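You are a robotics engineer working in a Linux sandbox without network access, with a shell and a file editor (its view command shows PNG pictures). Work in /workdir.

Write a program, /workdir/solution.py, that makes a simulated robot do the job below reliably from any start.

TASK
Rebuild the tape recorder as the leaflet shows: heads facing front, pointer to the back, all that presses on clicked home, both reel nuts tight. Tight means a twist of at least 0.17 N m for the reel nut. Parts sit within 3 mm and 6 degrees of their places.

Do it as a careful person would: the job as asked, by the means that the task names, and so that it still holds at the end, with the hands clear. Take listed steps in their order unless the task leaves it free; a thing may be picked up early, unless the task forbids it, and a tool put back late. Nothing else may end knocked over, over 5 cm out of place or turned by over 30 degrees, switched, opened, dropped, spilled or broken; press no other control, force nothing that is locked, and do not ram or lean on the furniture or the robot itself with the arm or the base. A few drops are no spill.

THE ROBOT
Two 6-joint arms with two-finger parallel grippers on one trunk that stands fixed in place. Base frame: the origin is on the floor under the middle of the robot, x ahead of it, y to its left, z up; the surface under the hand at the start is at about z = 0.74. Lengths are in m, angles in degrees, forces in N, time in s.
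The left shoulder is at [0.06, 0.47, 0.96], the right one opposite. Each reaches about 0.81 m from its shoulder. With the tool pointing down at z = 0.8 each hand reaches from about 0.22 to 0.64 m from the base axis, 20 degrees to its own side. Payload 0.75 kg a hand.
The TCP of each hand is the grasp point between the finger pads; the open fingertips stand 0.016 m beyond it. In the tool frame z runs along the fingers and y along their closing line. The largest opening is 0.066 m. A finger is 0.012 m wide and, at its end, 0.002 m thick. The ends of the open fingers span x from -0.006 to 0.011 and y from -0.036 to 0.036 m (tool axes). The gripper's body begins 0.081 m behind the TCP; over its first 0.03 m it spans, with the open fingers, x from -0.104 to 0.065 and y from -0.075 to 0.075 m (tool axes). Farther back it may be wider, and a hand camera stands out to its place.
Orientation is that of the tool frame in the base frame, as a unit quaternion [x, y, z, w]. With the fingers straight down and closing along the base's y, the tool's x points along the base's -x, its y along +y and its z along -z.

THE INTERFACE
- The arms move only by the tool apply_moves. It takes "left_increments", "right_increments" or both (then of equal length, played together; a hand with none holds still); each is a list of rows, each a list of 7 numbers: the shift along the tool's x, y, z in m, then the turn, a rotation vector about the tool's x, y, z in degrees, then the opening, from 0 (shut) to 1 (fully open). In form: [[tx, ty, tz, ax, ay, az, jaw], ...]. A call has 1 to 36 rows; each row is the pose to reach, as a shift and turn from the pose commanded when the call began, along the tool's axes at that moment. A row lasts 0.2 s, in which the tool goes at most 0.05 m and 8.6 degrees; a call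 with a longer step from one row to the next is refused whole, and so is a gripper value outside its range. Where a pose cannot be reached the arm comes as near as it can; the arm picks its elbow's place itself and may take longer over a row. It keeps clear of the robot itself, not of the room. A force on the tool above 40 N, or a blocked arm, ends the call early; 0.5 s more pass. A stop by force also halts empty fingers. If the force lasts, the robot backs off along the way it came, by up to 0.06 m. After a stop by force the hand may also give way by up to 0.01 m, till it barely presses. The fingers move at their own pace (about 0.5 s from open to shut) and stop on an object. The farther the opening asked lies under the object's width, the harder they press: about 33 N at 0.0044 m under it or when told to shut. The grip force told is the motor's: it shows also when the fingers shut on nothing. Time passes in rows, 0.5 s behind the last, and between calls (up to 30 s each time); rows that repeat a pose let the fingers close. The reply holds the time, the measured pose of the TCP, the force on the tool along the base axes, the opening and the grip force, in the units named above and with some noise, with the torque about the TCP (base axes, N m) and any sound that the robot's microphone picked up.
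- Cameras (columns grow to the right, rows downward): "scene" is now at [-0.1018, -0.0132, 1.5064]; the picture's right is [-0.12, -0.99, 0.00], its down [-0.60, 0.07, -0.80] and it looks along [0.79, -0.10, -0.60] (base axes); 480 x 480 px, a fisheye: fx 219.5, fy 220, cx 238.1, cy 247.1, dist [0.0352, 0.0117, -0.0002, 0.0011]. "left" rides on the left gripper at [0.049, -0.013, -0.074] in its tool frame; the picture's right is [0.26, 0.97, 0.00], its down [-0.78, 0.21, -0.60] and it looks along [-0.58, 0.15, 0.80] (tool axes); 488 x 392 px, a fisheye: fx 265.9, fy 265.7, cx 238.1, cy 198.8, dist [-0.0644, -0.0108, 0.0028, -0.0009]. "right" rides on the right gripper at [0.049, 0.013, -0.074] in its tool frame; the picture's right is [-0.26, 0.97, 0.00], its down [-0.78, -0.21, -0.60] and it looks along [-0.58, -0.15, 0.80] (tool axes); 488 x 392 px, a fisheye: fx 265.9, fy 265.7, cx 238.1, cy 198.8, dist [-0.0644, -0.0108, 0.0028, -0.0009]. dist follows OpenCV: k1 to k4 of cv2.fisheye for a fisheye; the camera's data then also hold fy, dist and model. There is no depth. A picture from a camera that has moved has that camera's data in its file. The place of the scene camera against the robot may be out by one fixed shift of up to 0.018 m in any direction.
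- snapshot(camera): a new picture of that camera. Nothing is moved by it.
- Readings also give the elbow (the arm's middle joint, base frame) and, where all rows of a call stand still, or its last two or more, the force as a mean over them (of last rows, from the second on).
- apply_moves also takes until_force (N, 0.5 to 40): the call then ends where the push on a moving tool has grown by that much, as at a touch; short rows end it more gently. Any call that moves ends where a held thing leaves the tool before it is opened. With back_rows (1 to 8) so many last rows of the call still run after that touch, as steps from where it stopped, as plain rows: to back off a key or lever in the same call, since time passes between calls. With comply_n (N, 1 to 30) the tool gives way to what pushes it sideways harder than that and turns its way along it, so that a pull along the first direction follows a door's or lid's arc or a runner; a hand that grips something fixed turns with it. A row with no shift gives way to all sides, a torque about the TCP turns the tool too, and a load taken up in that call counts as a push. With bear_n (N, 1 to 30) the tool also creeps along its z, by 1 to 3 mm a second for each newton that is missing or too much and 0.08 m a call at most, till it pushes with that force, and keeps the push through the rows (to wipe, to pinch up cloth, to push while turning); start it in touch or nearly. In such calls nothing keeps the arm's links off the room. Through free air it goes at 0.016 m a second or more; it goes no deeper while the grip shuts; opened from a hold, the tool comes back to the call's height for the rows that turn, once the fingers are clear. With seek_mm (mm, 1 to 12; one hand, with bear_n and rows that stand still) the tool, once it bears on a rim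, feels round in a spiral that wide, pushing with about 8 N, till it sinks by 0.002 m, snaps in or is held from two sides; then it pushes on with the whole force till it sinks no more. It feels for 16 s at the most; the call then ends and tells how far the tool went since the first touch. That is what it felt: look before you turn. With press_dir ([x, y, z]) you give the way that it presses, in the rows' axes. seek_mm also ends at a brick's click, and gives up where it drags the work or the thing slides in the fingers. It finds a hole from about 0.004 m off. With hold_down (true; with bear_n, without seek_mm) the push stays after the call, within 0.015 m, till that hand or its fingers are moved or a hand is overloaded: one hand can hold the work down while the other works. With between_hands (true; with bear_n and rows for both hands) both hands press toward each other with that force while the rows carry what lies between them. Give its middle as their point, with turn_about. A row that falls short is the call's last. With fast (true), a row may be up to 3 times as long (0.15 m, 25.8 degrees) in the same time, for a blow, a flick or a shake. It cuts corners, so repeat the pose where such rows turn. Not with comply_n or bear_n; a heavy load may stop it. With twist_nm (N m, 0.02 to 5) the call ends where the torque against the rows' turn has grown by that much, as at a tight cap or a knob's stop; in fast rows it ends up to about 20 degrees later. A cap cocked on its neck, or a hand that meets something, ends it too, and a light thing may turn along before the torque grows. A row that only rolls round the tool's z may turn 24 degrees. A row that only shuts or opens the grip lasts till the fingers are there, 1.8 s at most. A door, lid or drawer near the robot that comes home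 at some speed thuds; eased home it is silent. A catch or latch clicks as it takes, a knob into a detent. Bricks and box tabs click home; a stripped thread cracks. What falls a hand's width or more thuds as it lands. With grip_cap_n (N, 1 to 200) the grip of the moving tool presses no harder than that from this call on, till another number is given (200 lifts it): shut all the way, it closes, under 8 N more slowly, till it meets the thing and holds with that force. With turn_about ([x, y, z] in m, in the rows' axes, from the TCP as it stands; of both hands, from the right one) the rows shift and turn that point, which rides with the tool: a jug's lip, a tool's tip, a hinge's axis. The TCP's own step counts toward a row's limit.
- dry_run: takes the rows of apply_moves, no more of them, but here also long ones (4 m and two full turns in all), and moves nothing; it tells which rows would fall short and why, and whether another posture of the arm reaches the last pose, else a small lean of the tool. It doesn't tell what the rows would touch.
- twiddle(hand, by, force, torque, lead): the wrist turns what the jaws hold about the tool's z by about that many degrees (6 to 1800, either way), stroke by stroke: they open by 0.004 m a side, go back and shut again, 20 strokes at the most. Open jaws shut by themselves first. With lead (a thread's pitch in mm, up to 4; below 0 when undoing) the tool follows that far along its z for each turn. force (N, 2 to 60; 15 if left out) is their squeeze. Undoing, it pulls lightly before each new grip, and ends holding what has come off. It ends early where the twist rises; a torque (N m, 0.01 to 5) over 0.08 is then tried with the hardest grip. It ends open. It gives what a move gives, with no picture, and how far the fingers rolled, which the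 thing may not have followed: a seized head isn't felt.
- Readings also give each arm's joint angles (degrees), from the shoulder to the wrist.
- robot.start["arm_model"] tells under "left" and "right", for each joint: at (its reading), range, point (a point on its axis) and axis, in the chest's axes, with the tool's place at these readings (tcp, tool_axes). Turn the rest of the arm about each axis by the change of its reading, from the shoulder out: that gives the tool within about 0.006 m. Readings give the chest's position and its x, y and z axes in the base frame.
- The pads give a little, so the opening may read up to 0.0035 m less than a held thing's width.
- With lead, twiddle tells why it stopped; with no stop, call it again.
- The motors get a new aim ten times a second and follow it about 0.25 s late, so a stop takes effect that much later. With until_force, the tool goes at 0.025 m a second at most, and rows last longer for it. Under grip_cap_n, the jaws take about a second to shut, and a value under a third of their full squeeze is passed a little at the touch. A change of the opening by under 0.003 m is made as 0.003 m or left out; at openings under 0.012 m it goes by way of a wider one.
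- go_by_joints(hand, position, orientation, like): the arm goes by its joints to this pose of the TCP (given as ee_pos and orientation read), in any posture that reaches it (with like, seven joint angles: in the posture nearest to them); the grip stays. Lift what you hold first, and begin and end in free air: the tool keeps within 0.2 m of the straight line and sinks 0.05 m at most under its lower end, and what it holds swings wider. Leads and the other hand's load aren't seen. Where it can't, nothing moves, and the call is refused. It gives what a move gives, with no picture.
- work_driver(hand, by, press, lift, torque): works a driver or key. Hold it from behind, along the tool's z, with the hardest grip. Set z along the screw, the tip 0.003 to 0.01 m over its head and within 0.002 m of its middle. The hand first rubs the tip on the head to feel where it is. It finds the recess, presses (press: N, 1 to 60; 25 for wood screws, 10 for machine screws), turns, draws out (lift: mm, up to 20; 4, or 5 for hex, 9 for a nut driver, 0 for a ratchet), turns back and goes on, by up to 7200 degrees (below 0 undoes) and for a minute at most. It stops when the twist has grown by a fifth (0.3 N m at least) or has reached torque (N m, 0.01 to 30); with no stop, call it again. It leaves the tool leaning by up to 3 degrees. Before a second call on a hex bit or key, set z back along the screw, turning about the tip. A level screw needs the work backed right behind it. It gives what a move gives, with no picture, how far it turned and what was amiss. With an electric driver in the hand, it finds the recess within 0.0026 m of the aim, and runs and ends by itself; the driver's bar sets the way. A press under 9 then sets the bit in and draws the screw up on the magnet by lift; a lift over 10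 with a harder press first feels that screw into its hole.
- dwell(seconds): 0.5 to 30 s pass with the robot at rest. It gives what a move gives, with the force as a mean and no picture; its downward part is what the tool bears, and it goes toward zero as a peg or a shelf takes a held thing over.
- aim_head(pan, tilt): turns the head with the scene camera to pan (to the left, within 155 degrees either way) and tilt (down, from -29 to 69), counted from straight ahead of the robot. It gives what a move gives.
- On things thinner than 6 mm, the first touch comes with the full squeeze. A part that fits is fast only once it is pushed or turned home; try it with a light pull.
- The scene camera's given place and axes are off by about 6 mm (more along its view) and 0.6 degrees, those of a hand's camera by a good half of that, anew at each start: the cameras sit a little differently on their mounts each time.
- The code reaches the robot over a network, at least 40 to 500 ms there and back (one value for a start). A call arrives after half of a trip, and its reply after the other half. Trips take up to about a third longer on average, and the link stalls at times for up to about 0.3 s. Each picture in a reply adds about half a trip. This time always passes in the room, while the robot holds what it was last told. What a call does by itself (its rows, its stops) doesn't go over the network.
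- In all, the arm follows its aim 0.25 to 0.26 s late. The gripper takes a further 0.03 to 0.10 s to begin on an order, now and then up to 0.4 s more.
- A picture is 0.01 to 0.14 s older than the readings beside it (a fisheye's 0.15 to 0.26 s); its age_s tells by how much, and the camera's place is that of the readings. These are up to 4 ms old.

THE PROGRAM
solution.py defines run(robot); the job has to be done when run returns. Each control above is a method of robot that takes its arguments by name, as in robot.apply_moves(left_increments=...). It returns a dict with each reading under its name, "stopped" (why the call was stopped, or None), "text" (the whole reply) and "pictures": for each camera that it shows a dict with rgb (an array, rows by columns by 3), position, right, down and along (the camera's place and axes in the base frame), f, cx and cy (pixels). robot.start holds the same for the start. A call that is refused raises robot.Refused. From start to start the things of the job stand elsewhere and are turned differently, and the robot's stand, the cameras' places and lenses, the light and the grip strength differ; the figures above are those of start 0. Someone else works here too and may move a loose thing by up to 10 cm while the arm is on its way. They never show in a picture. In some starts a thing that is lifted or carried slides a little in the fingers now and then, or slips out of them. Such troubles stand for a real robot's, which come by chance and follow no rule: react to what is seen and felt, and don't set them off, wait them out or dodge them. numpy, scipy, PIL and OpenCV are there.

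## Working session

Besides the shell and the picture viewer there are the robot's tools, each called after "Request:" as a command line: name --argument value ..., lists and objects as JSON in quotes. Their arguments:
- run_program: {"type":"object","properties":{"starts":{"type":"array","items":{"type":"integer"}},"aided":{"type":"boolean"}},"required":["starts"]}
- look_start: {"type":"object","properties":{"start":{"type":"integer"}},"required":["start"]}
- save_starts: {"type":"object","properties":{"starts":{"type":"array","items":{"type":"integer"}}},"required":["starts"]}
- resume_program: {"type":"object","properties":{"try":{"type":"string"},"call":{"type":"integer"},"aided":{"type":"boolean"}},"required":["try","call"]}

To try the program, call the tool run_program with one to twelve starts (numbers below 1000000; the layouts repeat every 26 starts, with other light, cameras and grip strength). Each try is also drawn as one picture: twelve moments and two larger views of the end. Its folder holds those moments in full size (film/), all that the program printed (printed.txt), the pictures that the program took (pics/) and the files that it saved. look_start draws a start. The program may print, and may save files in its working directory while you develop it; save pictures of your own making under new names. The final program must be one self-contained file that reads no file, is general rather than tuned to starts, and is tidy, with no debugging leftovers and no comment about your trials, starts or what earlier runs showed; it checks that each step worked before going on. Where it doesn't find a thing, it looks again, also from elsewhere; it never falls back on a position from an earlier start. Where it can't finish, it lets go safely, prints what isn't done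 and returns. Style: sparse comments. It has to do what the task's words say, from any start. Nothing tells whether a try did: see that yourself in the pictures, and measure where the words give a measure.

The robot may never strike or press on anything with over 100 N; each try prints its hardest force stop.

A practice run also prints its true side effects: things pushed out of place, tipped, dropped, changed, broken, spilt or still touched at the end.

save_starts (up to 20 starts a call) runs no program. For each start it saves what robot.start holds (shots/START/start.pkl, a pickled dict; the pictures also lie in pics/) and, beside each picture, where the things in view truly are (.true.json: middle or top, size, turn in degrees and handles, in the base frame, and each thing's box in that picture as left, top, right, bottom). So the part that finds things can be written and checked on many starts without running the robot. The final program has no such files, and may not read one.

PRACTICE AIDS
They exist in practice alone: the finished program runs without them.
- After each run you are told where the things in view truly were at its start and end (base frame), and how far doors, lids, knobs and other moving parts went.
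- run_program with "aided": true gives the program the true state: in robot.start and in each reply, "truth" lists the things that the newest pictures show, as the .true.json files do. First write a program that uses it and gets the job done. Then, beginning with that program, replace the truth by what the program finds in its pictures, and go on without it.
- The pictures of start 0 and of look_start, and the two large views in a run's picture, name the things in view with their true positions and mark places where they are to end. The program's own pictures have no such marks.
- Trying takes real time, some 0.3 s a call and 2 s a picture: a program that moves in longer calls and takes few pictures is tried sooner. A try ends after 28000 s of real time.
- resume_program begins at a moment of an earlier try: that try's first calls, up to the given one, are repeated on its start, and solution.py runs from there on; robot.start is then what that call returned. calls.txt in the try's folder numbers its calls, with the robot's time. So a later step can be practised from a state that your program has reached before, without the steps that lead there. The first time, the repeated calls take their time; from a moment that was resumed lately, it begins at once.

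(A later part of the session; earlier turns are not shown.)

```bash
cd /workdir && grep -hE "^      (after|thumbed)" runs/014_*/out.txt | grep -E "head|knob|cover" | cut -c7-130 | sort -s -k2,2 | awk '{print}' | sed -e 's/at \[[^]]*\]//' | head -90
```

```text
after black head  yaw 0 tilt 0 TRUE off [0.5 0.  0.7] yaw -1 tilt 2
after black head  yaw 0 tilt 0 TRUE off [ 0.5 -0.   0.7] yaw 0 tilt 1
after black head  yaw 0 tilt 0 TRUE off [ 0.5 -0.   0.7] yaw 0 tilt 2
after black head  yaw 0 tilt 0 TRUE off [0.5 0.  0.7] yaw 0 tilt 1
after black head  yaw 0 tilt 0 TRUE off [0.5 0.  0.7] yaw 0 tilt 1
after black head  yaw -0 tilt 0 TRUE off [ 0.5 -0.   0.7] yaw 0 tilt 1
after black head  yaw -0 tilt 0 TRUE off [ 0.5 -0.   1.7] yaw 0 tilt 1
thumbed black head  yaw -0 tilt 0 TRUE off [ 0.5 -0.   0.7] yaw 0 tilt 0
after black head  yaw -0 tilt 0 TRUE off [ 0.5 -0.   0.7] yaw 1 tilt 1
thumbed black head  yaw -0 tilt 0 TRUE off [ 0.5 -0.   0.7] yaw 1 tilt 0
after black head  yaw 0 tilt 0 TRUE off [0.5 0.  0.7] yaw 0 tilt 1
thumbed black head  yaw 0 tilt 0 TRUE off [0.5 0.  0.7] yaw 0 tilt 0
after black head  yaw 0 tilt 0 TRUE off [ 0.5 -1.   0.7] yaw 1 tilt 3
thumbed black head  yaw 0 tilt 0 TRUE off [ 0.5 -0.   0.7] yaw 2 tilt 0
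after black head  yaw -0 tilt 0 TRUE off [ 0.5 -0.   0.7] yaw 0 tilt 2
thumbed black head  yaw -0 tilt 0 TRUE off [ 0.5 -0.   0.7] yaw -1 tilt 0
after black head  yaw -0 tilt 0 TRUE off [ 0.5 -0.   0.7] yaw 1 tilt 1
thumbed black head  yaw -0 tilt 0 TRUE off [ 0.5 -0.   0.7] yaw 1 tilt 0
after blue head  yaw -0 tilt 0 TRUE off [0.5 0.  0.7] yaw 0 tilt 0
after blue head  yaw -0 tilt 0 TRUE off [0.5 0.  0.7] yaw 1 tilt 1
after blue head  yaw 0 tilt 0 TRUE off [ 0.5 -1.   0.7] yaw 0 tilt 5
after blue head  yaw -0 tilt 0 TRUE off [ 0.5 -0.   0.7] yaw 0 tilt 2
after blue head  yaw 0 tilt 0 TRUE off [ 0.5 -0.   0.7] yaw -1 tilt 0
after blue head  yaw 0 tilt 0 TRUE off [0.5 0.  0.7] yaw 1 tilt 0
after blue head  yaw -0 tilt 0 TRUE off [0.5 1.  0.7] yaw 0 tilt 4
thumbed blue head  yaw -0 tilt 0 TRUE off [0.5 0.  0.7] yaw -1 tilt 0
after blue head  yaw -0 tilt 0 TRUE off [ 0.5 -0.   0.7] yaw 0 tilt 1
thumbed blue head  yaw -0 tilt 0 TRUE off [ 0.5 -0.   0.7] yaw 0 tilt 0
after blue head  yaw -0 tilt 0 TRUE off [ 0.5 -0.   0.7] yaw -1 tilt 0
thumbed blue head  yaw -0 tilt 0 TRUE off [ 0.5 -0.   0.7] yaw 0 tilt 0
after blue head  yaw -0 tilt 0 TRUE off [0.5 0.  0.7] yaw 0 tilt 0
thumbed blue head  yaw -0 tilt 0 TRUE off [0.5 0.  0.7] yaw 0 tilt 0
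after blue head  yaw -0 tilt 0 TRUE off [ 0.5 -0.   0.7] yaw 0 tilt 0
thumbed blue head  yaw -0 tilt 0 TRUE off [ 0.5 -0.   0.7] yaw 0 tilt 0
after blue head  yaw 0 tilt 0 TRUE off [0.5 0.  0.7] yaw 0 tilt 0
thumbed blue head  yaw 0 tilt 0 TRUE off [0.5 0.  0.7] yaw 0 tilt 0
after cover  yaw 180 tilt 0 TRUE off [0.5 0.  0.4] yaw 0 tilt 0
after cover  yaw 180 tilt 0 TRUE off [ 0.5 -0.   0.3] yaw 0 tilt 0
after cover  yaw -0 tilt 0 TRUE off [ 0.5 -0.   0.3] yaw -180 tilt 0
after cover  yaw -0 tilt 0 TRUE off [ 0.5 -0.   0.4] yaw 0 tilt 0
after cover  yaw -0 tilt 0 TRUE off [ 0.5 -0.   0.4] yaw 0 tilt 0
after cover  yaw 0 tilt 0 TRUE off [ 0.5 -0.   0.4] yaw -180 tilt 0
after cover  yaw 180 tilt 0 TRUE off [ 0.5 -0.   0.4] yaw -180 tilt 0
after cover  yaw 0 tilt 0 TRUE off [0.5 0.  0.4] yaw -180 tilt 0
after cover  yaw 0 tilt 0 TRUE off [ 0.5 -0.   0.3] yaw -180 tilt 0
after cover  yaw -0 tilt 0 TRUE off [0.5 0.  0.4] yaw 0 tilt 0
after cover  yaw 180 tilt 0 TRUE off [ 0.5 -0.   0.4] yaw -180 tilt 0
after cover  yaw -0 tilt 0 TRUE off [0.5 0.  0.3] yaw 0 tilt 0
after knob  yaw 0 tilt 0 TRUE off [ 0.6  0.  -0.2] yaw 3 tilt 0
after knob  yaw -0 tilt 0 TRUE off [ 0.6  0.  -0.2] yaw -1 tilt 0
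after knob  yaw -0 tilt 0 TRUE off [ 0.6 -0.  -0.2] yaw 4 tilt 0
after knob  yaw -0 tilt 0 TRUE off [ 0.6 -0.  -0.2] yaw 5 tilt 0
after knob  yaw 0 tilt 0 TRUE off [ 0.6  0.  -0.2] yaw 3 tilt 0
after knob  yaw -0 tilt 0 TRUE off [ 0.6  0.  -0.2] yaw -3 tilt 0
after knob  yaw -0 tilt 0 TRUE off [ 0.6 -0.  -0.2] yaw 4 tilt 0
after knob  yaw 0 tilt 0 TRUE off [ 0.6  0.  -0.2] yaw -1 tilt 0
after knob  yaw -0 tilt 0 TRUE off [ 0.6  0.  -0.2] yaw -5 tilt 0
after knob  yaw -0 tilt 0 TRUE off [ 0.6 -0.  -0.2] yaw -4 tilt 0
after knob  yaw 0 tilt 0 TRUE off [ 0.6  0.  -0.2] yaw -5 tilt 0
after red head  yaw -0 tilt 0 TRUE off [0.5 0.  0.7] yaw 1 tilt 0
after red head  yaw 0 tilt 0 TRUE off [ 0.5 -0.   1.7] yaw 0 tilt 1
after red head  yaw 0 tilt 0 TRUE off [ 0.5 -0.   0.7] yaw 0 tilt 1
after red head  yaw 0 tilt 0 TRUE off [0.5 0.  0.7] yaw 0 tilt 1
after red head  yaw -0 tilt 0 TRUE off [0.5 0.  0.7] yaw 0 tilt 1
after red head  yaw -0 tilt 0 TRUE off [ 0.5 -0.   0.7] yaw 0 tilt 1
after red head  yaw -0 tilt 0 TRUE off [ 0.5 -0.   0.7] yaw 0 tilt 0
thumbed red head  yaw -0 tilt 0 TRUE off [ 0.5 -0.   0.7] yaw 0 tilt 0
after red head  yaw -0 tilt 0 TRUE off [ 0.5 -0.   0.7] yaw 0 tilt 1
thumbed red head  yaw -0 tilt 0 TRUE off [ 0.5 -0.   0.7] yaw 0 tilt 0
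after red head  yaw -0 tilt 0 TRUE off [0.5 0.  0.7] yaw 0 tilt 1
thumbed red head  yaw -0 tilt 0 TRUE off [0.5 0.  0.7] yaw 1 tilt 0
after red head  yaw 0 tilt 0 TRUE off [0.5 0.  0.7] yaw 0 tilt 0
thumbed red head  yaw 0 tilt 0 TRUE off [0.5 0.  0.7] yaw 0 tilt 0
after red head  yaw 0 tilt 0 TRUE off [0.5 0.  0.7] yaw 0 tilt 1
thumbed red head  yaw 0 tilt 0 TRUE off [0.5 0.  0.7] yaw 0 tilt 0
after red head  yaw -0 tilt 0 TRUE off [ 0.5 -0.   0.7] yaw 0 tilt 1
thumbed red head  yaw -0 tilt 0 TRUE off [ 0.5 -0.   0.7] yaw 0 tilt 0
```

```bash
cd /workdir && awk '/===== knob/,/===== platform/' runs/014_start138/out.txt | grep -vE "travel miss" | cut -c1-175 | head -70
```

```text
===== knob
783 look l sup 0.81 corr [ 2.9 -3.7  0.   0.2  0.4 -0.3]
785 look l sup 0.89 corr [-1.6  2.5  0.4 -0.2 -0.4  0. ]
      found 2993 lead 0.12 knob at [-211.3  269.8    3.4] yaw 98 tilt 37 TRUE off [-1.2 -0.8 -1.7] yaw 78 tilt 36
   plan knob cost 2.5 left SEAT w 22 [-212  270    4] hd -25 lean -12 -> [-86 112  81] hd -131 lean -45 
787 look l sup 0.67 corr [ 0.5 -0.1 -0.7 -0.1 -0.  -0.3]
      sighted 0.51 [-0.8 -0.1 -0.6  0.5 -0.3 -2.8] knob at [-212.1  269.9    2.8] yaw 95 tilt 37 TRUE off [-0.4 -0.9 -1.1] yaw 78 tilt 36
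791 t1932 l at the grasp [ 0.2 -1.3  0.3] F [-2.  1. -5.] open 33.0 
795 look l sup 0.73 corr [ 1.3 -0.4  0.6  0.   0.3  0.3]
      refit 0.49 [-0.5  0.2  1.3 -0.6 -0.3  0.7]
797 look l sup 0.83 corr [-3.9  0.2 -0.2  0.3 -0.1  0.1]
      refit 0.49 [-1.5  0.5  3.7  0.  -4.4 -0.2]
      over knob at [-89.2 113.3  95.5] yaw 1 tilt 4 TRUE off [-0.3 -1.3  4.2] yaw -22 tilt 2
800 t1949 l peck knob aim [0. 0.] level 0.0 landed [ 0.  -0.2 -3.6] F [-2.  1.  4.] open 21.0 
801 t1950 l down [ 0.3 -0.2  5.8] F [-4.  1. 10.] open 21.0 
802 t1952 l push 8 [ 0.7 -0.6  6.9] F [-4.  4. 22.] open 20.7 
803 t1953 l push 13 [-6.1 -5.  -5.1] F [-1. -3. 20.] open 20.4 
804 t1955 l push 18 [-8.3 -7.1 -7.7] F [ 0. -5. 14.] open 20.4 
805 look l sup 0.84 corr [-0.3  0.  -0.3  0.  -0.1  0.1]
      refit 0.21 [-2.7 -0.2  0.7 -2.4 -0.5  1.6]
811 look l sup 0.89 corr [-0.   0.2  0.1 -0.1 -0.   0. ]
      on post [5.8 3.2] [ 0.9 -0.5  0.   0.  -0.2 -1.1] knob at [-85.2 111.5  79.9] yaw -1 tilt 0 TRUE off [ -7.3 -12.5  -1.2] yaw -39 tilt 86
813 look l sup 0.90 corr [ 0.2 -1.3  0.6 -0.2  0.1 -0.1]
      on post [28.2 25.8] [-2.  -2.   1.2  0.2 -0.2 -1.7] knob at [-88.1 110.   81.1] yaw -2 tilt 0 TRUE off [ -4.4 -11.   -2.4] yaw -39 tilt 86
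815 look l sup 0.86 corr [ 0.1  2.   1.4  0.2 -0.1 -0.1]
      on post [13.5 14. ] [-0.7  0.6  7.3 -0.3 -0.4  5.3] knob at [-86.9 112.7  87.2] yaw 5 tilt 1 TRUE off [ -5.6 -13.7  -8.5] yaw -39 tilt 86
817 look l sup 0.84 corr [ 1.4 -2.6 -0.9 -0.2  0.1  0. ]
      on post [13.5 10.4] [-0.3 -1.9  0.7 -0.1  0.1  0.2] knob at [-86.3 110.1  80.6] yaw 0 tilt 0 TRUE off [ -6.2 -11.1  -1.9] yaw -39 tilt 86
819 look l sup 0.91 corr [ 0.3  3.2  0.5  0.1 -0.3  0. ]
Trying again: the knob is not on its post.
824 look l sup 0.87 corr [ 1.  -2.4 -0.3 -0.1  0.3 -0. ]
826 look l sup 0.88 corr [-1.5  1.9 -0.7  0.1 -0.4  0.1]
828 look l sup 0.92 corr [ 1.  -2.   1.  -0.1  0.4 -0. ]
830 look l sup 0.88 corr [-1.3  2.1 -0.1  0.1 -0.4  0. ]
832 look l sup 0.92 corr [ 1.1  0.1  0.9 -0.1  0.1 -0. ]
834 look l sup 0.71 corr [ 2.  -2.  -2.3  0.2  0.  -0.1]
836 look l sup 0.66 corr [-1.1  1.3  0.3 -0.4  0.  -0.2]
838 look l sup 0.89 corr [-1.2  0.4  0.7  0.2 -0.   0.4]
      found 2639 lead 0.34 knob at [-93.2  99.1  79.1] yaw -131 tilt 90 TRUE off [ 0.7 -0.1 -0.4] yaw -39 tilt 86
840 look l sup 0.87 corr [-0.1 -1.4  1.1 -0.1  0.2 -0.1]
842 look l sup 0.89 corr [-0.3  1.9 -0.4  0.1 -0.3  0. ]
844 look l sup 0.92 corr [ 0.3 -1.8  0.9 -0.   0.4 -0. ]
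846 look l sup 0.87 corr [-0.8  1.7 -0.1  0.  -0.4  0.1]
848 look l sup 0.91 corr [ 0.3  0.9  0.7 -0.  -0.   0. ]
850 look l sup 0.71 corr [ 2.7 -2.5 -2.2  0.2  0.2 -0.1]
852 look l sup 0.88 corr [-2.3  2.   1.  -0.2 -0.   0.1]
854 look l sup 0.66 corr [ 0.9 -0.1 -0.8 -0.2 -0.1 -0.3]
      found 2375 lead 0.22 knob at [-92.7  99.1  79.1] yaw -130 tilt 90 TRUE off [ 0.2 -0.1 -0.4] yaw -39 tilt 86
856 look l sup 0.88 corr [-1.2 -1.5  1.5  0.2  0.2  0.3]
858 look l sup 0.90 corr [-0.3  1.4 -0.6  0.1 -0.3  0. ]
860 look l sup 0.92 corr [ 0.5 -1.8  1.3  0.   0.4 -0. ]
862 look l sup 0.88 corr [-0.9  1.8 -0.2  0.  -0.4  0. ]
864 look l sup 0.91 corr [ 0.3  0.7  0.5 -0.  -0.   0.1]
866 look l sup 0.70 corr [ 2.7 -1.8 -1.5  0.1  0.2 -0.1]
868 look l sup 0.89 corr [-2.   1.6  0.7 -0.1  0.   0.1]
870 look l sup 0.66 corr [ 0.6  0.1 -1.  -0.2 -0.1 -0.3]
      found 2399 lead 0.21 knob at [-93.   99.4  79.1] yaw -157 tilt 90 TRUE off [ 0.5 -0.4 -0.4] yaw -39 tilt 86
872 look l sup 0.87 corr [-1.3 -1.9  1.5  0.2  0.2  0.2]
874 look l sup 0.89 corr [-0.2  1.8 -0.4  0.1 -0.3  0. ]
876 look l sup 0.92 corr [ 0.5 -1.9  0.9 -0.   0.4  0. ]
878 look l sup 0.88 corr [-0.9  1.4 -0.1  0.  -0.4  0. ]
880 look l sup 0.91 corr [ 0.3  1.1  0.7 -0.  -0.1  0. ]
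882 look l sup 0.71 corr [ 2.7 -2.4 -2.   0.2  0.2 -0.1]
884 look l sup 0.89 corr [-1.9  1.8  0.8 -0.2  0.   0.1]
886 look l sup 0.66 corr [ 0.5  0.3 -0.7 -0.1 -0.1 -0.3]
      found 2456 lead 0.19 knob at [-92.5  99.   79.1] yaw -130 tilt 90 TRUE off [ 0.  -0.  -0.4] yaw -39 tilt 86
888 look l sup 0.89 corr [-1.2 -1.8  1.7  0.2  0.1  0.2]
890 look l sup 0.89 corr [-0.2  1.5 -0.6  0.  -0.2  0.1]
892 look l sup 0.92 corr [ 0.6 -1.7  0.8  0.   0.3 -0. ]
894 look l sup 0.88 corr [-1.2  1.6 -0.3  0.  -0.3  0. ]
```

```bash
cd /workdir && for d in runs/014_*; do echo "## $d"; awk '/===== knob/,/===== platform/' $d/out.txt | awk '/SEAT/{p=1} p' | grep -E "plan|sighted|refit|over|after|peck" | awk '/peck/{n++; next} {if(n) print "   pecks", n; n=0; print}' | sed -e 's/ at \[[^]]*\]//; s/off \[[^]]*\]//; s/^ *//' | cut -c1-130 | head -9; done 2>&1 | head -110
```

```text
## runs/014_start104
plan knob cost 0.1 left SEAT w 22 [-120  320   10] hd 59 lean -4 -> [-86 112  81] hd -88 lean -4 
sighted 0.60 [ 0.5 -0.   0.1 -0.  -0.  -2. ] knob yaw 146 tilt 0 TRUE  yaw 149 tilt 0
refit 0.55 [ 1.8  0.  -0.2 -0.5  2.9  2.5]
refit 0.50 [-0.1  0.1  0.1  0.2  0.9 -1. ]
over knob yaw 1 tilt 1 TRUE  yaw 4 tilt 3
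pecks 1
after knob yaw 0 tilt 0 TRUE  yaw 3 tilt 0
## runs/014_start106
plan knob cost 0.0 left SEAT w 22 [-120  319   10] hd -34 lean +0 -> [-86 112  81] hd -18 lean +0 
sighted 0.58 [-0.4 -0.1  0.1 -0.   0.   1.8] knob yaw -14 tilt 0 TRUE  yaw -14 tilt 0
refit 0.58 [-0.2  0.3 -0.2 -0.   2.   0.1]
refit 0.57 [ 0.4 -0.1 -0.4  0.2  0.6 -0. ]
over knob yaw -0 tilt 1 TRUE  yaw 0 tilt 2
pecks 2
after knob yaw -0 tilt 0 TRUE  yaw -1 tilt 0
## runs/014_start110
plan knob cost 0.2 left SEAT w 22 [-119  318   10] hd 72 lean -4 -> [-86 112  81] hd -116 lean -4 
sighted 0.59 [ 0.3 -0.5  0.1 -0.  -0.  -3.4] knob yaw -174 tilt 0 TRUE  yaw -170 tilt 0
refit 0.61 [ 0.3  0.1 -1.2 -0.2  2.7 -1. ]
refit 0.55 [-0.2  0.   0.2 -0.1  0.2 -0.9]
over knob yaw 0 tilt 1 TRUE  yaw 4 tilt 3
pecks 1
after knob yaw -0 tilt 0 TRUE  yaw 4 tilt 0
## runs/014_start115
plan knob cost 0.1 left SEAT w 22 [-33 374  10] hd 72 lean -4 -> [-86 112  81] hd -113 lean -4 
sighted 0.61 [ 0.2  0.4  0.2 -0.  -0.  -1.3] knob yaw -175 tilt 0 TRUE  yaw -170 tilt 0
refit 0.61 [ 1.   0.1 -0.2  0.3  2.3 -0.9]
refit 0.57 [ 0.3 -0.1 -0.5  0.4  0.2 -3. ]
over knob yaw 3 tilt 0 TRUE  yaw 8 tilt 2
pecks 3
after knob yaw -0 tilt 0 TRUE  yaw 5 tilt 0
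## runs/014_start117
plan knob cost 0.1 left SEAT w 22 [-170  183   10] hd 27 lean -4 -> [-86 112  81] hd -95 lean -4 
sighted 0.60 [-0.9 -0.3  0.2 -0.   0.  -4.7] knob yaw 118 tilt 0 TRUE  yaw 122 tilt 0
refit 0.56 [-1.3  0.2  0.6  0.1  2.4  0.4]
refit 0.57 [-0.1  0.  -0.   0.4 -0.2 -0.8]
over knob yaw 1 tilt 1 TRUE  yaw 5 tilt 3
pecks 1
after knob yaw 0 tilt 0 TRUE  yaw 3 tilt 0
## runs/014_start121
plan knob cost 0.3 left SEAT w 22 [-197  346   10] hd -35 lean -9 -> [-86 112  81] hd 67 lean -10 
sighted 0.64 [ 0.6  0.2  0.1 -0.   0.   3.8] knob yaw -99 tilt 0 TRUE  yaw -103 tilt 0
refit 0.55 [-0.9 -0.1  3.4  0.3  0.6 -0.8]
refit 0.60 [ 0.8  0.1 -1.2 -0.1  1.8  1.6]
over knob yaw -1 tilt 2 TRUE  yaw -4 tilt 1
pecks 5
after knob yaw -0 tilt 0 TRUE  yaw -3 tilt 0
## runs/014_start131
plan knob cost 0.1 left SEAT w 22 [-140  280   10] hd 9 lean +0 -> [-86 112  81] hd -84 lean +0 
sighted 0.57 [-0.3 -0.6  0.1 -0.   0.  -3.8] knob yaw 90 tilt 0 TRUE  yaw 93 tilt 0
refit 0.57 [ 1.   0.   0.8 -0.1  2.8  2. ]
refit 0.53 [ 0.2 -0.  -0.6  0.1 -0.  -1.4]
over knob yaw 1 tilt 0 TRUE  yaw 5 tilt 3
pecks 1
after knob yaw -0 tilt 0 TRUE  yaw 4 tilt 0
## runs/014_start133
plan knob cost 0.1 left SEAT w 22 [-223  146   -2] hd -100 lean +0 -> [-86 112  81] hd -5 lean +0 
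sighted 0.62 [ 0.4 -0.3 -0.1 -0.  -0.   1.7] knob yaw -93 tilt 0 TRUE  yaw -93 tilt 0
refit 0.53 [-2.4  0.   1.6 -0.   2.  -2. ]
refit 0.56 [-0.4  0.1  0.8 -0.4  0.6 -0.8]
over knob yaw 1 tilt 1 TRUE  yaw 0 tilt 2
pecks 1
after knob yaw 0 tilt 0 TRUE  yaw -1 tilt 0
## runs/014_start138
plan knob cost 2.5 left SEAT w 22 [-212  270    4] hd -25 lean -12 -> [-86 112  81] hd -131 lean -45 
sighted 0.51 [-0.8 -0.1 -0.6  0.5 -0.3 -2.8] knob yaw 95 tilt 37 TRUE  yaw 78 tilt 36
refit 0.49 [-0.5  0.2  1.3 -0.6 -0.3  0.7]
refit 0.49 [-1.5  0.5  3.7  0.  -4.4 -0.2]
over knob yaw 1 tilt 4 TRUE  yaw -22 tilt 2
pecks 1
refit 0.21 [-2.7 -0.2  0.7 -2.4 -0.5  1.6]
## runs/014_start142
plan knob cost 2.0 left SEAT w 22 [165 324  -2] hd 171 lean -29 -> [-86 112  81] hd 158 lean -29 
sighted 0.67 [-0.5 -0.3  0.   0.   0.   2.4] knob yaw 15 tilt 0 TRUE  yaw 12 tilt 0
refit 0.62 [-1.2 -0.   1.3 -1.8  0.3  4.4]
refit 0.65 [-0.8  0.2  1.6  0.2  1.4 -0.1]
over knob yaw 0 tilt 1 TRUE  yaw 1 tilt 1
pecks 1
after knob yaw -0 tilt 0 TRUE  yaw -5 tilt 0
## runs/014_start144
plan knob cost 1.1 left SEAT w 22 [166 312  -2] hd -166 lean -19 -> [-86 112  81] hd 1 lean -19 
sighted 0.54 [ 4.6 -0.4  0.2  0.  -0.   0.9] knob yaw -168 tilt 0 TRUE  yaw -170 tilt 0
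refit 0.57 [-2.7 -0.   0.   0.5  3.9 -2.4]
refit 0.61 [ 0.4  0.1 -0.9 -0.4 -0.5  1.4]
over knob yaw -1 tilt 1 TRUE  yaw -5 tilt 4
pecks 1
after knob yaw -0 tilt 0 TRUE  yaw -4 tilt 0
## runs/014_start149
plan knob cost 0.1 left SEAT w 22 [-153   83   10] hd -2 lean +0 -> [-86 112  81] hd 40 lean +0 
sighted 0.59 [-0.1 -0.2 -0.1 -0.   0.   3.7] knob yaw -40 tilt 0 TRUE  yaw -43 tilt 0
refit 0.48 [ 0.4 -0.  -0.7  0.3  1.8 -0.9]
refit 0.50 [ 0.1  0.   0.2  0.   0.9 -1.5]
over knob yaw 1 tilt 1 TRUE  yaw -4 tilt 2
pecks 1
after knob yaw 0 tilt 0 TRUE  yaw -5 tilt 0
```

```bash
cd /workdir && cat lib.py | head -80; cat t_id.py | head -50; cat util.py
```

```text
import re
for _f in ['geom','solids','models','arm','locate','plan','detect','grips','devtools']: exec(open(f'/workdir/src/{_f}.py').read())
from util import *
np.set_printoptions(precision=2,suppress=True,linewidth=200)
def draw(view, edge_sets, sc=2, roi=None):
    im=cv2.resize(np.clip(view.image,0,255).astype(np.uint8),None,fx=sc,fy=sc,interpolation=cv2.INTER_CUBIC)
    for e in edge_sets:
        ok=(e.strength*np.exp(-.5*e.offset**2)).max(1,initial=0)
        for p,o in zip(e.uv,ok):
            q=(p+.5)*sc-.5
            cv2.circle(im,(int(q[0]*16),int(q[1]*16)),12,(0,255,0) if o>.4 else (255,0,255),-1,cv2.LINE_AA,4)
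    if roi is not None:
        x,y,r=roi; im=cv2.getRectSubPix(im,(int(2*r*sc),int(2*r*sc)),(float(x*sc),float(y*sc)))
    return im[::-1,::-1]
def render(view, placed):
    h,w=view.image.shape[:2]
    uv=np.stack(np.meshgrid(np.arange(w),np.arange(h)),-1).reshape(-1,2)
    _,sh,p,_=cast(view.T[:3,3],view.rays(uv),placed)
    return (PAINTS[p,:3]*np.exp(-.7*sh[:,None])).reshape(h,w,3).clip(0,255).astype(np.uint8)
def views(run):
    out={};last=None
    for n,name,kw,res in load(run):
        if isinstance(res,dict) and 't' in res: last=res
        if isinstance(res,dict):
            for c,p in res.get('pictures',{}).items():
                v=View(p);v.name=c;v.read=last;v.T0=v.T.copy();v.truth=res.get('truth');v.n=n
                if c!='scene': v.tool=pose(last[c+'_ee_pos'],Rotation.from_quat(last[c+'_orientation']).as_matrix());v.open=last[c+'_opening']
                out[n if n else c]=v
    return out
def noted(run):
    """views with the notes the program made"""
    out=[];v=None;last=None
    for n,name,kw,res in load(run):
        if isinstance(res,dict) and 't' in res: last=res
        if name=='snapshot':
            c=kw['camera'];v=View(res['pictures'][c]);v.name=c;v.n=n;v.truth=res.get('truth');v.read=last;v.T0=v.T.copy()
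        if name=='view':
            v.label=kw['label'];v.info=res;v.T=res['T'].copy()
            if 'mount' in res: v.riders=[(s,inv(res['mount'])@T) for s,T in fingers(res['opening'])]
            out.append(v)
    return out
def u8(v): return np.clip(v.image,0,255).astype(np.uint8)
def crop(v,p,r,size=240,im=None,gamma=1):
    uv=v.project(np.asarray(p,float)); rp=r/np.linalg.norm(p-v.T[:3,3])*v.f[0]
    s=size/(2*rp); M=np.array([[-s,0,size/2+s*uv[0]],[0,-s,size/2+s*uv[1]]])
    out=cv2.warpAffine(u8(v) if im is None else im,M,(size,size),flags=cv2.INTER_CUBIC)
    return (255*(out/255.)**gamma).astype(np.uint8),M
LAY=pickle.load(open('/workdir/layouts.pkl','rb'))
def origin(s):
    o=LAY[s%26][0]; return np.array([0.4765 if o[0] < .5 else 0.5265, round(o[1] / .025) * .025, 0.7513])
S9=[0,1,2,3,6,8,11,12,13,14,17,19]
from t_paint import NAME
from lib import *
import sys
LB=[([box(235, 400, -230, 230, TABLE, 320, WHITE, trust=0)],np.eye(4))]
def groups(s):
    G={}
    for v in noted((9,s)):
        t=v.info.get('thing')
        if t and v.info['support']>.5: G.setdefault((t['name'],tuple(t['centre'])),[]).append(v)
    return G
def outline(v,kind,T,p,r,size=128):
    im,M=crop(v,p,r,size,gamma=.75); im=im.copy()
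    e=Edges(v,[(SHAPES[kind],T)],[],3,1.5)
    for q in e.uv@M[:,:2].T+M[:,2]: cv2.circle(im,(int(q[0]*16),int(q[1]*16)),10,(0,255,0),-1,cv2.LINE_AA,4)
    return im
if __name__=='__main__':
  ims=[];lab=[]; nv=int(sys.argv[1])
  for s in map(int,sys.argv[2:]):
    for (name,c),vs in groups(s).items():
        cand=[t for t in vs[0].truth if t['name']==name]
        if not cand: continue
        t=min(cand,key=lambda t:np.linalg.norm(np.array(t['centre'])-c)); p=np.array(t['centre'])-origin(s)
        t0=time.time(); S=[Sight(v,LB) for v in vs[:nv]]
        sd=[q for q,a in S[0].seeds() if a>25]
        if not sd: print(s,name,'no seed'); continue
        q=min(sd,key=lambda q:np.linalg.norm(np.cross(unit(q-S[0].eye),p-S[0].eye)))
        F=identify(S,q,list(SHAPES))
        if not F: print(s,name,'nothing'); continue
        w,T,k=F[0]; tilt=angle(T[:3,2],Z)/DEG
        alt=[f for f in F if f[2]!=k or angle(f[1][:3,2],T[:3,2])>.4 or (k in HEADS and angle(f[1][:3,0],T[:3,0])>.4)]
        pts=apply(T,POINTS[k])@np.eye(3); loc=apply(T,(POINTS[k].min(0)+POINTS[k].max(0))/2)
        ok=k==NAME[name] and abs(tilt-t['tilt'])<10
        if not ok or (alt and alt[0][0]>.85*w) or np.abs(loc-p).max()>.002: print('%2d %-12s t%3d'%(s,NAME[name],t['tilt']),'ok ' if ok else 'BAD','%-12s t%3d w%5d'%(k,tilt,w),'err',((loc-p)/MM).round(1),'| next',('%s t%d %d'%(alt[0][2],angle(alt[0][1][:3,2],Z)/DEG,alt[0][0])) if alt else '','%.1fs'%(time.time()-t0))
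        if not ok or np.abs(loc-p).max()>.003:
            for v in vs[:nv]: ims.append(outline(v,k,T,p,.024)); lab.append('%d %s'%(s,k))
  if ims: mont(ims,12,'v/a%s.png'%sys.argv[2],1,lab)
import pickle, glob, numpy as np, cv2
def rundir(n): return glob.glob('/workdir/runs/%03d_*' % n)[0] if isinstance(n,int) else '/workdir/runs/%03d_start%d' % n
def load(n):
    out=[]
    with open(rundir(n)+'/log.pkl','rb') as f:
        while True:
            try: out.append(pickle.load(f))
            except EOFError: break
    return out
def mont(ims, cols, out, sc=1, labels=None):
    L=[]
    for i,a in enumerate(ims):
        if sc!=1: a=cv2.resize(a,None,fx=sc,fy=sc,interpolation=cv2.INTER_CUBIC if sc>1 else cv2.INTER_AREA)
        a=np.ascontiguousarray(a).copy()
        if labels is not None: cv2.putText(a,str(labels[i]),(3,14),0,0.5,(255,255,0),1)
        L.append(a)
    H=max(a.shape[0] for a in L);W=max(a.shape[1] for a in L)
    rows=(len(L)+cols-1)//cols
    M=np.zeros((rows*H,cols*W,3),np.uint8)
    for i,a in enumerate(L): M[i//cols*H:i//cols*H+a.shape[0],i%cols*W:i%cols*W+a.shape[1]]=a
    cv2.imwrite(out,M[...,::-1])
```

```bash
cd /workdir && for k in 'head' 'cover' 'cap' 'knob'; do echo "#### $k"; for d in runs/014_*; do awk -v k="$k" '/=====/{on=index($0,k)} on && /(down|push [0-9]+) \[/ && !/set down/ {s=$0; sub(/^[0-9]+ t[0-9]+ . /,"",s); n=split(s,a,/[][]/); m=split(a[2],b," "); printf "%s%s%s ", (a[1]~/down/?"|d":"p" substr(a[1],6,2) ":"), b[m], (s~/snap/?"*":"")} /after/{on2=0} /MOUNTED/{printf ";"} ' $d/out.txt | sed 's/;;*/;/g'; echo; done | cut -c1-230; done | grep -v '^;*$' | sed -e 's/p6 :[^;|]*//g' | head -52
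```

```text
#### head
|d4.1 p8 :2.* ;|d4.1 p8 :1.9* ;|d5.4 p8 :2.9* ;
|d4.8 p8 :4. p13:1.3* ;|d4.6 p8 :2.* ;|d4.6 p8 :2.1* ;
|d-0.5 ;|d3.8 p8 :1.9* ;|d3.2 p8 :2.1* ;
|d-0.9* ;|d-0.7 ;|d-0.4 ;
|d3. p8 :0.8* ;|d3.2 p8 :1.3* ;|d4. p8 :0.7* ;
|d0.6 ;|d1.8 ;|d4.8 p8 :2.4* ;
|d0.6* ;|d3.8 p8 :1.5* ;|d2.8 p8 :1.9* ;
|d3.6 p8 :2.* ;|d3.9 p8 :1.6* ;|d2.9 p8 :1.9* ;
|d0.2* ;|d4.1 p8 :2.3* ;|d0.7 ;
|d3.7 p8 :1.1* ;|d3.2 p8 :0.9* ;|d5.2 p8 :2.8* ;
|d3.8 p8 :1.2* ;|d5.2 p8 :1.6* ;|d4.2 p8 :2.2* ;
|d0.2* ;|d3.9 p8 :1.4* ;|d2.6 p8 :1.5* ;
#### cover
;|d3.2 p8 :2.9* ;
;|d3.4 p8 :4.3 p13:3.5* ;
;|d5. p8 :5.9 p13:4.1* ;
;|d2.9 p8 :2.8* ;
;|d2.2 p8 :4.4 p13:3.1* ;
;|d2. p8 :2.7* ;
;|d2.9 p8 :3.6 p13:2.3* ;
;|d2.1 p8 :3. p13:2.2* ;
;|d2.2 p8 :3.2* ;
;|d2.1 p8 :3.4 p13:3.2 p18:2.* ;
;|d3.1 p8 :3.7 p13:2.4* ;
;|d2.3 p8 :3.9 p13:2.7* ;
#### cap
;|d2.3 p8 :2.9* ;|d-1.8 ;|d2.8 p8 :3.6* ;
;|d1.6 p8 :2.6* ;|d1.7 p8 :2.1* ;|d3.5 p8 :4.3* ;
;|d2.3 p8 :2.9* ;|d1.6 p8 :2.7* ;|d2. p8 :2.9* ;
;|d2.1 p8 :3.3* ;|d1.6 p8 :2.4* ;|d2.4 p8 :4.1 p13:3.9 p18:3.6 ;
;|d1.5 p8 :2.1* ;|d2.2 p8 :3.2* ;|d2.3 p8 :2.7* ;
;|d2. p8 :2.8* ;|d1.7 p8 :2.5* ;|d-0.1 p8 :-1.1* ;
;|d1.2 p8 :2.* ;|d0.9 p8 :1.6* ;|d1.4 p8 :2.1* ;
;|d1.5 p8 :2.8* ;|d2.4 p8 :3.5* ;|d1.7 p8 :2.4* ;
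;|d1.8 p8 :2.7* ;|d-0.2 p8 :0.6* ;
;|d2.1 p8 :2.9* ;|d0.8 p8 :1.1* ;
;|d1.4 p8 :2.6* ;|d1.3 p8 :2.4* ;|d2.2 p8 :2.7* ;
;|d1.3 p8 :1.8* ;|d1. p8 :1.9* ;|d0. p8 :-2.* ;
#### knob
;|d0.5 p8 :1.* ;
;|d0.9 p8 :1.4* ;
;|d0.4 p8 :0.7* ;
;|d0.7 p8 :1.4* ;
;|d0.1 p8 :1.1* ;
;|d0.7 p8 :1.5* ;
;|d0.9 p8 :1.7* ;
;|d0.8 p8 :1.4* ;
;|d5.8 p8 :6.9 p13:-5.1 p18:-7.7 ;
;|d4. p8 :5.3 p13:-5.1* ;
;|d0.2 p8 :1.3 p13:0.* ;
;|d1.4 p8 :2.* ;
```

```bash
cd /workdir && awk '/===== guide/{n++} n==2' runs/014_start121/out.txt | grep -vE "travel miss" | cut -c1-175 | head -24; echo; awk '/===== cap/{n++} n==3' runs/014_start142/out.txt | grep -vE "travel miss|peck" | cut -c1-175 | head -60
```

```text
===== guide roller
234 look r sup 0.65 corr [ 1.8  1.2  0.1  0.1  0.3 -0.1]
236 look r sup 0.84 corr [-1.1 -0.9 -0.  -0.1 -0.1  0.2]
      found 329 lead 0.27 cap at [-208.  -279.1   -4.2] yaw 1 tilt 90 TRUE off [ 43.5 279.1   8.9] yaw 151 tilt 0
238 look r sup 0.71 corr [ 1.7  1.7  2.4  0.2  0.3 -0.1]
240 look r sup 0.53 corr [-1.1 -2.  -2.4  0.1 -0.5  0.4]
242 look r sup 0.69 corr [ 0.1  0.1 -0.4 -0.1  0.2 -0.3]
244 look r sup 0.89 corr [ 1.8  0.8  0.  -0.   0.2 -0.3]
      found 615 lead 0.42 guide roller at [-207.2 -279.1   -1.8] yaw 178 tilt 90 TRUE off [-1.3  0.1  0.5] yaw -180 tilt 90
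246 look r sup 0.65 corr [-0.3  0.4  0.9 -0.2 -0.   0.2]
248 look r sup 0.89 corr [-1.3 -0.7 -0.2  0.  -0.1  0.2]
250 look r sup 0.72 corr [ 0.4  0.3 -0.2 -0.   0.  -0.1]
252 look r sup 0.87 corr [-0.8 -0.2  0.2 -0.1 -0.   0. ]
      found 458 lead 0.56 guide roller at [-207.9 -279.8   -1.8] yaw -12 tilt 90 TRUE off [-0.6  0.8  0.5] yaw -180 tilt 90
254 look r sup 0.68 corr [ 0.2 -0.1 -0.7  0.2 -0.   0. ]
256 look r sup 0.86 corr [ 0.3 -0.1  0.5 -0.1  0.   0.1]
258 look r sup 0.72 corr [ 0.5  0.5 -0.3  0.   0.  -0.1]
260 look r sup 0.86 corr [-0.8 -0.2  0.5 -0.1 -0.1 -0. ]
      found 494 lead 0.68 guide roller at [-208.4 -280.    -1.8] yaw -10 tilt 90 TRUE off [-0.1  1.   0.5] yaw -180 tilt 90
262 look r sup 0.66 corr [ 0.7  0.2 -0.4  0.1  0.1  0.1]
264 look r sup 0.88 corr [-0.6 -0.2  0.3 -0.  -0.1  0. ]
      found 336 lead 0.13 cap at [-209.4 -279.7   -4.2] yaw 1 tilt 90 TRUE off [ 44.9 279.7   8.9] yaw 151 tilt 0
266 look r sup 0.67 corr [ 0.9  0.4 -0.8  0.2 -0.2 -0.2]
268 look r sup 0.56 corr [-0.2 -1.   0.8  0.1  0.2  0.6]

===== cap
370 look r sup 0.58 corr [ 3.1  0.6  0.  -0.   0.6  0. ]
372 look r sup 0.67 corr [-2.  -0.7 -0.9  0.1 -0.8  0.2]
      found 1526 lead 0.13 cap at [-219.9 -146.4   -6.6] yaw -179 tilt 180 TRUE off [-1.6 -0.6  0.3] yaw 99 tilt 180
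   plan cap cost 10.1 right rest w 15 [-220 -144   -6] hd -82 lean +44 -> [-120 -331   10] hd -90 lean -45 cramped
374 look r sup 0.00 corr [0. 0. 0. 0. 0. 0.]
      sighted 0.72 [-1.  -1.1  0.1 -0.  -0.  -0. ] cap at [-220.9 -147.6   -6.5] yaw -179 tilt 180 TRUE off [-0.6  0.6  0.2] yaw 99 tilt 180
378 t713 r at the grasp [0.7 0.3 0.1] F [-4. -6.  3.] open 21.3 
382 look r sup 0.00 corr [0. 0. 0. 0. 0. 0.]
      refit 0.65 [-1.6 -0.2 -1.9 -0.1 -3.5  0.2]
384 look r sup 0.74 corr [-0.7 -0.5  0.8 -0.1  0.2 -0.1]
      refit 0.49 [ 0.7  0.2 -1.9 -0.1 -0.5  0.2]
387 t728 r set down [1.9 0.4 3.5] F [-2. -2. 14.] open 13.3 
393 look r sup 0.82 corr [-0.2 -0.3 -0.3  0.1  0.2 -0.1]
395 look r sup 0.96 corr [-1.3  0.9  0.2  0.1 -0.2 -0.3]
      found 1197 lead 0.02 cap at [-120.2 -329.2    7.4] yaw 94 tilt 90 TRUE off [ 0.7  0.2 -0.7] yaw 89 tilt 86
397 look r sup 0.94 corr [ 0.8  0.2 -0.2  0.1  0.1  0.4]
399 look r sup 0.63 corr [-1.4  0.   1.6 -0.4 -0.1 -0.3]
      found 1214 lead 0.01 cap at [-120.1 -329.3    7.4] yaw 95 tilt 90 TRUE off [ 0.6  0.3 -0.7] yaw 89 tilt 86
   plan cap cost 3.4 right SEAT w 15 [-120 -330    7] hd -94 lean -45 -> [-30 116 100] hd 29 lean +45 
402 look r sup 0.76 corr [ 1.5 -0.5 -1.4  0.1  0.1  0.3]
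      sighted 0.59 [-0.3  0.  -0.   0.  -0.   2.5] cap at [-120.2 -329.3    7.4] yaw 97 tilt 90 TRUE off [ 0.7  0.3 -0.7] yaw 89 tilt 86
404 t764 r at the grasp [1.3 0.2 0.7] F [-6.  2.  5.] open 26.0 
408 look r sup 0.78 corr [-0.  -0.1  0.1  0.1 -0.  -0.1]
      refit 0.60 [ 1.7  0.  -2.2 -0.   2.2  0. ]
410 look r sup 0.72 corr [-0.8  0.5 -0.6  0.3  0.1 -0. ]
      refit 0.60 [-0.  -0.1 -0.5  0.1 -0.2 -0.2]
      over cap at [-31.5 120.8 126.2] yaw 30 tilt 1 TRUE off [ 2.   0.2 -0.5] yaw -154 tilt 179
425 look r sup 0.70 corr [ 0.3 -0.1  0.3  0.  -0.  -0. ]
      refit 0.56 [ 0.   0.  -0.1  0.1 -0.1 -0.2]
      over cap at [-30.5 116.6 119.3] yaw 30 tilt 0 TRUE off [ 1.   0.4 -0.6] yaw -154 tilt 177
440 look r sup 0.71 corr [-0.  -0.2  0.  -0.   0.  -0. ]
      refit 0.53 [ 0.1 -0.   0.  -0.   0.4  0. ]
      over cap at [-31.6 116.2 117.5] yaw 30 tilt 1 TRUE off [ 1.1  0.8 -0.8] yaw -153 tilt 177
453 look r sup 0.69 corr [ 0.2 -0.1 -0.5  0.   0.   0. ]
      refit 0.54 [ 0.1 -0.   0.1  0.   0.4 -0.1]
      over cap at [-29.7 116.6 118.5] yaw 30 tilt 1 TRUE off [ 1.2  0.4 -0.8] yaw -154 tilt 178
465 t880 r   deeper [3.3 0.3 0.8] F [-5. -6. 12.] open 13.7 
Trying again: the cap does not go onto its post.
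471 look r sup 0.52 corr [-2.  -0.5 -1.1  0.3 -0.  -0.2]
      refit 0.76 [ 0.3  0.1 -0.   0.1 -0.4 -0.1]
473 t897 r set down [0.9 0.  0.5] F [-8.  1.  7.] open 13.7 
482 look r sup 0.70 corr [ 1.   0.1  2.2 -0.4  0.1  0.2]
484 look r sup 0.86 corr [-0.5  0.8 -0.6 -0.1  0.   0.1]
      found 1694 lead 0.13 cap at [-119.4 -328.3    5. ] yaw -179 tilt 180 TRUE off [ 0.9  0.3 -0.3] yaw -63 tilt 180
   plan cap cost 10.2 right rest w 15 [-118 -330    6] hd -47 lean -44 -> [-100 -299   10] hd -90 lean +45 cramped
486 look r sup 0.88 corr [ 1.2 -0.2 -0.4 -0.1 -0.1  0. ]
      sighted 0.79 [-0.3 -0.5  0.1  0.   0.  -0. ] cap at [-119.7 -328.8    5. ] yaw -179 tilt 180 TRUE off [ 1.2  0.8 -0.3] yaw -63 tilt 180
490 t928 r at the grasp [-0.7 -0.5  1. ] F [-8.  0.  8.] open 21.5 
494 look r sup 0.84 corr [ 0.1  0.4 -0.2 -0.1  0.1  0.1]
      refit 0.79 [ 1.2  0.1 -2.1  0.1  1.6  0.1]
496 look r sup 0.96 corr [ 0.4  0.   0.   0.   0.1 -0.2]
      refit 0.56 [-0.7 -0.1  1.   0.1 -2.7  0.1]
498 t941 r set down [ 1.   0.2 -0.8] F [-5. -4.  4.] open 13.7 
504 look r sup 0.88 corr [-0.2 -0.7  0.2 -0.  -0.   0. ]
506 look r sup 0.93 corr [-1.4  1.1  0.6  0.1 -0.2 -0. ]
      found 1239 lead 0.03 cap at [ -99.8 -297.4    7.4] yaw 120 tilt 90 TRUE off [ 1.3 -0.6 -0.7] yaw -90 tilt 86
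508 look r sup 0.95 corr [ 1.4 -0.6 -0.6  0.   0.1  0.1]
510 look r sup 0.95 corr [-0.3 -0.2  0.  -0.  -0.  -0.1]
      found 1180 lead 0.23 cap at [ -99.7 -298.4    5. ] yaw 1 tilt 0 TRUE off [1.2 0.4 1.7] yaw -90 tilt 86
```

```bash
cd /workdir && awk '/===== nut/{n++} n==2' runs/014_start110/out.txt | grep -vE "travel miss" | cut -c1-175 | head -44; grep -c . runs/014_start110/out.txt; grep -E "found" runs/014_start110/out.txt | head -18 | cut -c1-150
```

```text
===== nut
719 look r sup 0.87 corr [-0.4  0.1  0.1 -0.1 -0.  -0.1]
721 look r sup 0.99 corr [ 1.   0.8  0.5  0.2 -0.  -0.1]
      found 4086 lead 0.27 nut at [-144.8 -282.5    7. ] yaw 0 tilt 0 TRUE off [ 0.3  0.5 -0.3] yaw 0 tilt 0
   plan nut cost 3.0 right rest w 24 [-145 -282    9] hd 40 lean +4 -> [-160  -20    9] hd 29 lean +4 
723 look r sup 0.93 corr [-0.8 -0.3  0.  -0.2  0.1  0. ]
      sighted 0.87 [ 0.5  0.4 -0.1 -0.   0.  -0. ] nut at [-144.4 -282.1    6.9] yaw 0 tilt 0 TRUE off [-0.1  0.1 -0.2] yaw 0 tilt 0
725 t1317 r at the grasp [ 0.6 -0.1 -0.3] F [-0. -0.  2.] open 35.7 
729 look r sup 0.95 corr [-0.1 -0.2 -0.1  0.   0.   0. ]
      refit 0.71 [-0.4 -0.2  0.  -0.2  0.9  0.2]
731 look r sup 0.71 corr [ 0.8  0.7  0.4  0.2  0.3 -0.1]
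      refit 0.66 [ 0.  -0.   0.1  0.5 -0.6  0.1]
734 t1330 r set down [ 0.3  0.5 -1. ] F [1. 2. 6.] open 22.3 
740 look r sup 0.69 corr [-0.9  0.  -0.3 -0.  -0.2 -0.1]
742 look r sup 0.77 corr [ 1.2  0.1  1.3  0.1 -0.1  0.3]
      found 3849 lead 0.22 nut at [-160.2  -19.1    7. ] yaw 3 tilt 0 TRUE off [ 0.7 -0.9 -0.3] yaw -14 tilt 0
   plan nut cost 0.8 left SEAT w 24 [-160  -19    9] hd -161 lean -19 -> [ 52  68 108] hd 165 lean -19 
745 look l sup 0.87 corr [-0.6 -2.1 -0.5  0.   0.2 -0. ]
      sighted 0.73 [ 0.1  0.1 -0.   0.  -0.   0. ] nut at [-160.1  -19.     6.9] yaw 3 tilt 0 TRUE off [ 0.6 -1.  -0.2] yaw -14 tilt 0
751 t1362 l at the grasp [ 0.2  0.8 -0.2] F [-5. 12.  2.] open 35.1 
755 look l sup 0.87 corr [-0.  -0.1  0.   0.1 -0.2 -0. ]
      refit 0.72 [-3.   0.3  1.4  0.1  0.5  0.2]
757 look l sup 0.94 corr [-0.7  0.4  1.   0.1 -0.2  0. ]
      refit 0.77 [-0.4  0.   0.6 -0.   0.5  0.1]
      over nut at [ 54.5  69.6 126.3] yaw -31 tilt 1 TRUE off [ 1.  -0.6  1.4] yaw -47 tilt 0
761 t1376 l peck nut aim [-1.4 -5.3] level 0.0 landed [ 1.  -6.5 -1.6] F [ 7. -4.  7.] open 23.5 
762 t1378 l   deeper [ 3.5 -8.  -4.2] F [-8.  8.  6.] open 23.1 
763 t1380 l peck nut aim [0. 0.] level -0.6 landed [ 0.3 -1.1 -6.6] F [10. -8.  8.] open 22.5 
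764 t1381 l down [ 0.2 -1.1 -1.9] F [-17.  12.  -1.] open 22.5 
770 look l sup 0.87 corr [ 1.  -0.4 -0.3  0.1  0.3  0.1]
      on post [-79.] [-3.8  0.6  0.5  0.1  0.   0. ] nut at [ 48.4  68.6 106.2] yaw -31 tilt 0 TRUE off [19.1 -3.6 -1.5] yaw -9 tilt 90
772 look l sup 0.94 corr [-0.5  0.7 -1.2 -0.1 -0.2 -0. ]
      on post [15.] [ 0.7 -1.2  0.7 -0.  -0.1 -0. ] nut at [ 52.9  66.8 106.4] yaw -31 tilt 0 TRUE off [14.6 -1.8 -1.7] yaw -9 tilt 90
774 look l sup 0.85 corr [ 1.7 -1.7  2.4 -0.2  0.  -0. ]
      on post [20.5] [ 0.7 -0.1  0.2  0.1 -0.1 -0. ] nut at [ 52.9  67.9 105.9] yaw -31 tilt 0 TRUE off [14.6 -2.9 -1.2] yaw -9 tilt 90
776 look l sup 0.88 corr [-0.4  0.6 -0.   0.1 -0.2 -0. ]
      on post [35.] [-0.3  0.7 -0.9  0.  -0.1  0. ] nut at [ 51.9  68.7 104.8] yaw -31 tilt 0 TRUE off [15.6 -3.7 -0.1] yaw -9 tilt 90
778 look l sup 0.86 corr [ 0.1  2.1 -2.4 -0.   0.1  0.1]
Trying again: the nut is not on its post.
783 look l sup 0.89 corr [-0.1 -0.1 -0.1  0.   0.   0. ]
786 look l sup 0.94 corr [-1.  -1.4  0.1  0.1  0.  -0. ]
788 look l sup 0.86 corr [-2.3  0.7 -0.8 -0.1 -0.2 -0. ]
791 look l sup 0.90 corr [ 3.3  0.7  0.4 -0.1  0.3  0. ]
793 look l sup 0.89 corr [ 1.2 -0.8  1.6 -0.1 -0.1 -0.1]
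920
      found 15140 lead 1.00 red reel at [ 65.3 318.6  14.9] yaw -20 tilt 0 TRUE off [ 1.2 -0.6 -1.2] yaw -20 tilt 0
      found 21866 lead 1.00 silver reel at [  65.1 -317.8   14.9] yaw 20 tilt 0 TRUE off [ 1.4 -0.2 -1.2] yaw 20 tilt 0
      found 1536 lead 0.11 red head at [-54.5 252.6  15.4] yaw 1 tilt 0
      found 1545 lead 0.23 black head at [-54.6 290.8  15.6] yaw -1 tilt 2 TRUE off [ 0.1 -0.8 -0.9] yaw 0 tilt 0
      found 1471 lead 0.20 blue head at [-54.3 327.6  16.1] yaw 1 tilt 3 TRUE off [-0.2  0.4 -1.4] yaw 0 tilt 0
      found 28891 lead 1.00 cover at [-173.   197.9    7.6] yaw 150 tilt 0 TRUE off [-1.5  0.1 -0.9] yaw -30 tilt 0
      found 10301 lead 1.44 platform at [ 75.2 204.2   6.2] yaw 3 tilt 0 TRUE off [ 0.3 -0.2 -0.5] yaw 0 tilt 0
      found 7849 lead 1.00 platform at [-204.5 -248.2    5.3] yaw 2 tilt 20 TRUE off [-1.   0.2 -1.6] yaw -177 tilt 21
      found 2900 lead 0.25 nut at [-143.7 -282.2    7. ] yaw 3 tilt 0 TRUE off [-0.8  0.2 -0.3] yaw 0 tilt 0
      found 3267 lead 0.15 knob at [-47.  409.7  -0.5] yaw 18 tilt 90 TRUE off [-0.5  1.3  0.2] yaw 91 tilt 90
      found 2243 lead 0.46 pinch roller at [-130.2 -398.     2.2] yaw 1 tilt 37 TRUE off [-0.3 -1.  -0.5] yaw -145 tilt 37
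      found 1844 lead 0.26 guide roller at [ -78.7 -284.2    6.9] yaw 2 tilt 0 TRUE off [ 0.2  0.2 -0.2] yaw 123 tilt 0
      found 2846 lead 0.26 nut at [-143.7 -219.9    7. ] yaw 5 tilt 0 TRUE off [-0.8 -0.1 -0.3] yaw 0 tilt 0
      found 1457 lead 0.16 cap at [-178.9 -346.7    5. ] yaw -1 tilt 0 TRUE off [-1.6 -0.3 -0.3] yaw 138 tilt 0
      found 1585 lead 0.16 cap at [  73.4 -211.6    5. ] yaw -0 tilt 0 TRUE off [ 0.1 -0.4 -0.3] yaw -90 tilt 0
      found 1298 lead 0.19 cap at [ 197.7 -361.4   -6.6] yaw 0 tilt 0 TRUE off [-0.2  0.4  0.3] yaw -115 tilt 0
      found 1657 lead 0.24 black head at [-54.5 290.6  14.7] yaw 0 tilt 2 TRUE off [-0.  -0.6 -0. ] yaw 0 tilt 0
      found 1774 lead 0.33 red head at [-54.2 252.6  14.1] yaw 1 tilt 2 TRUE off [-0.3 -0.6  0.6] yaw 0 tilt 0
```

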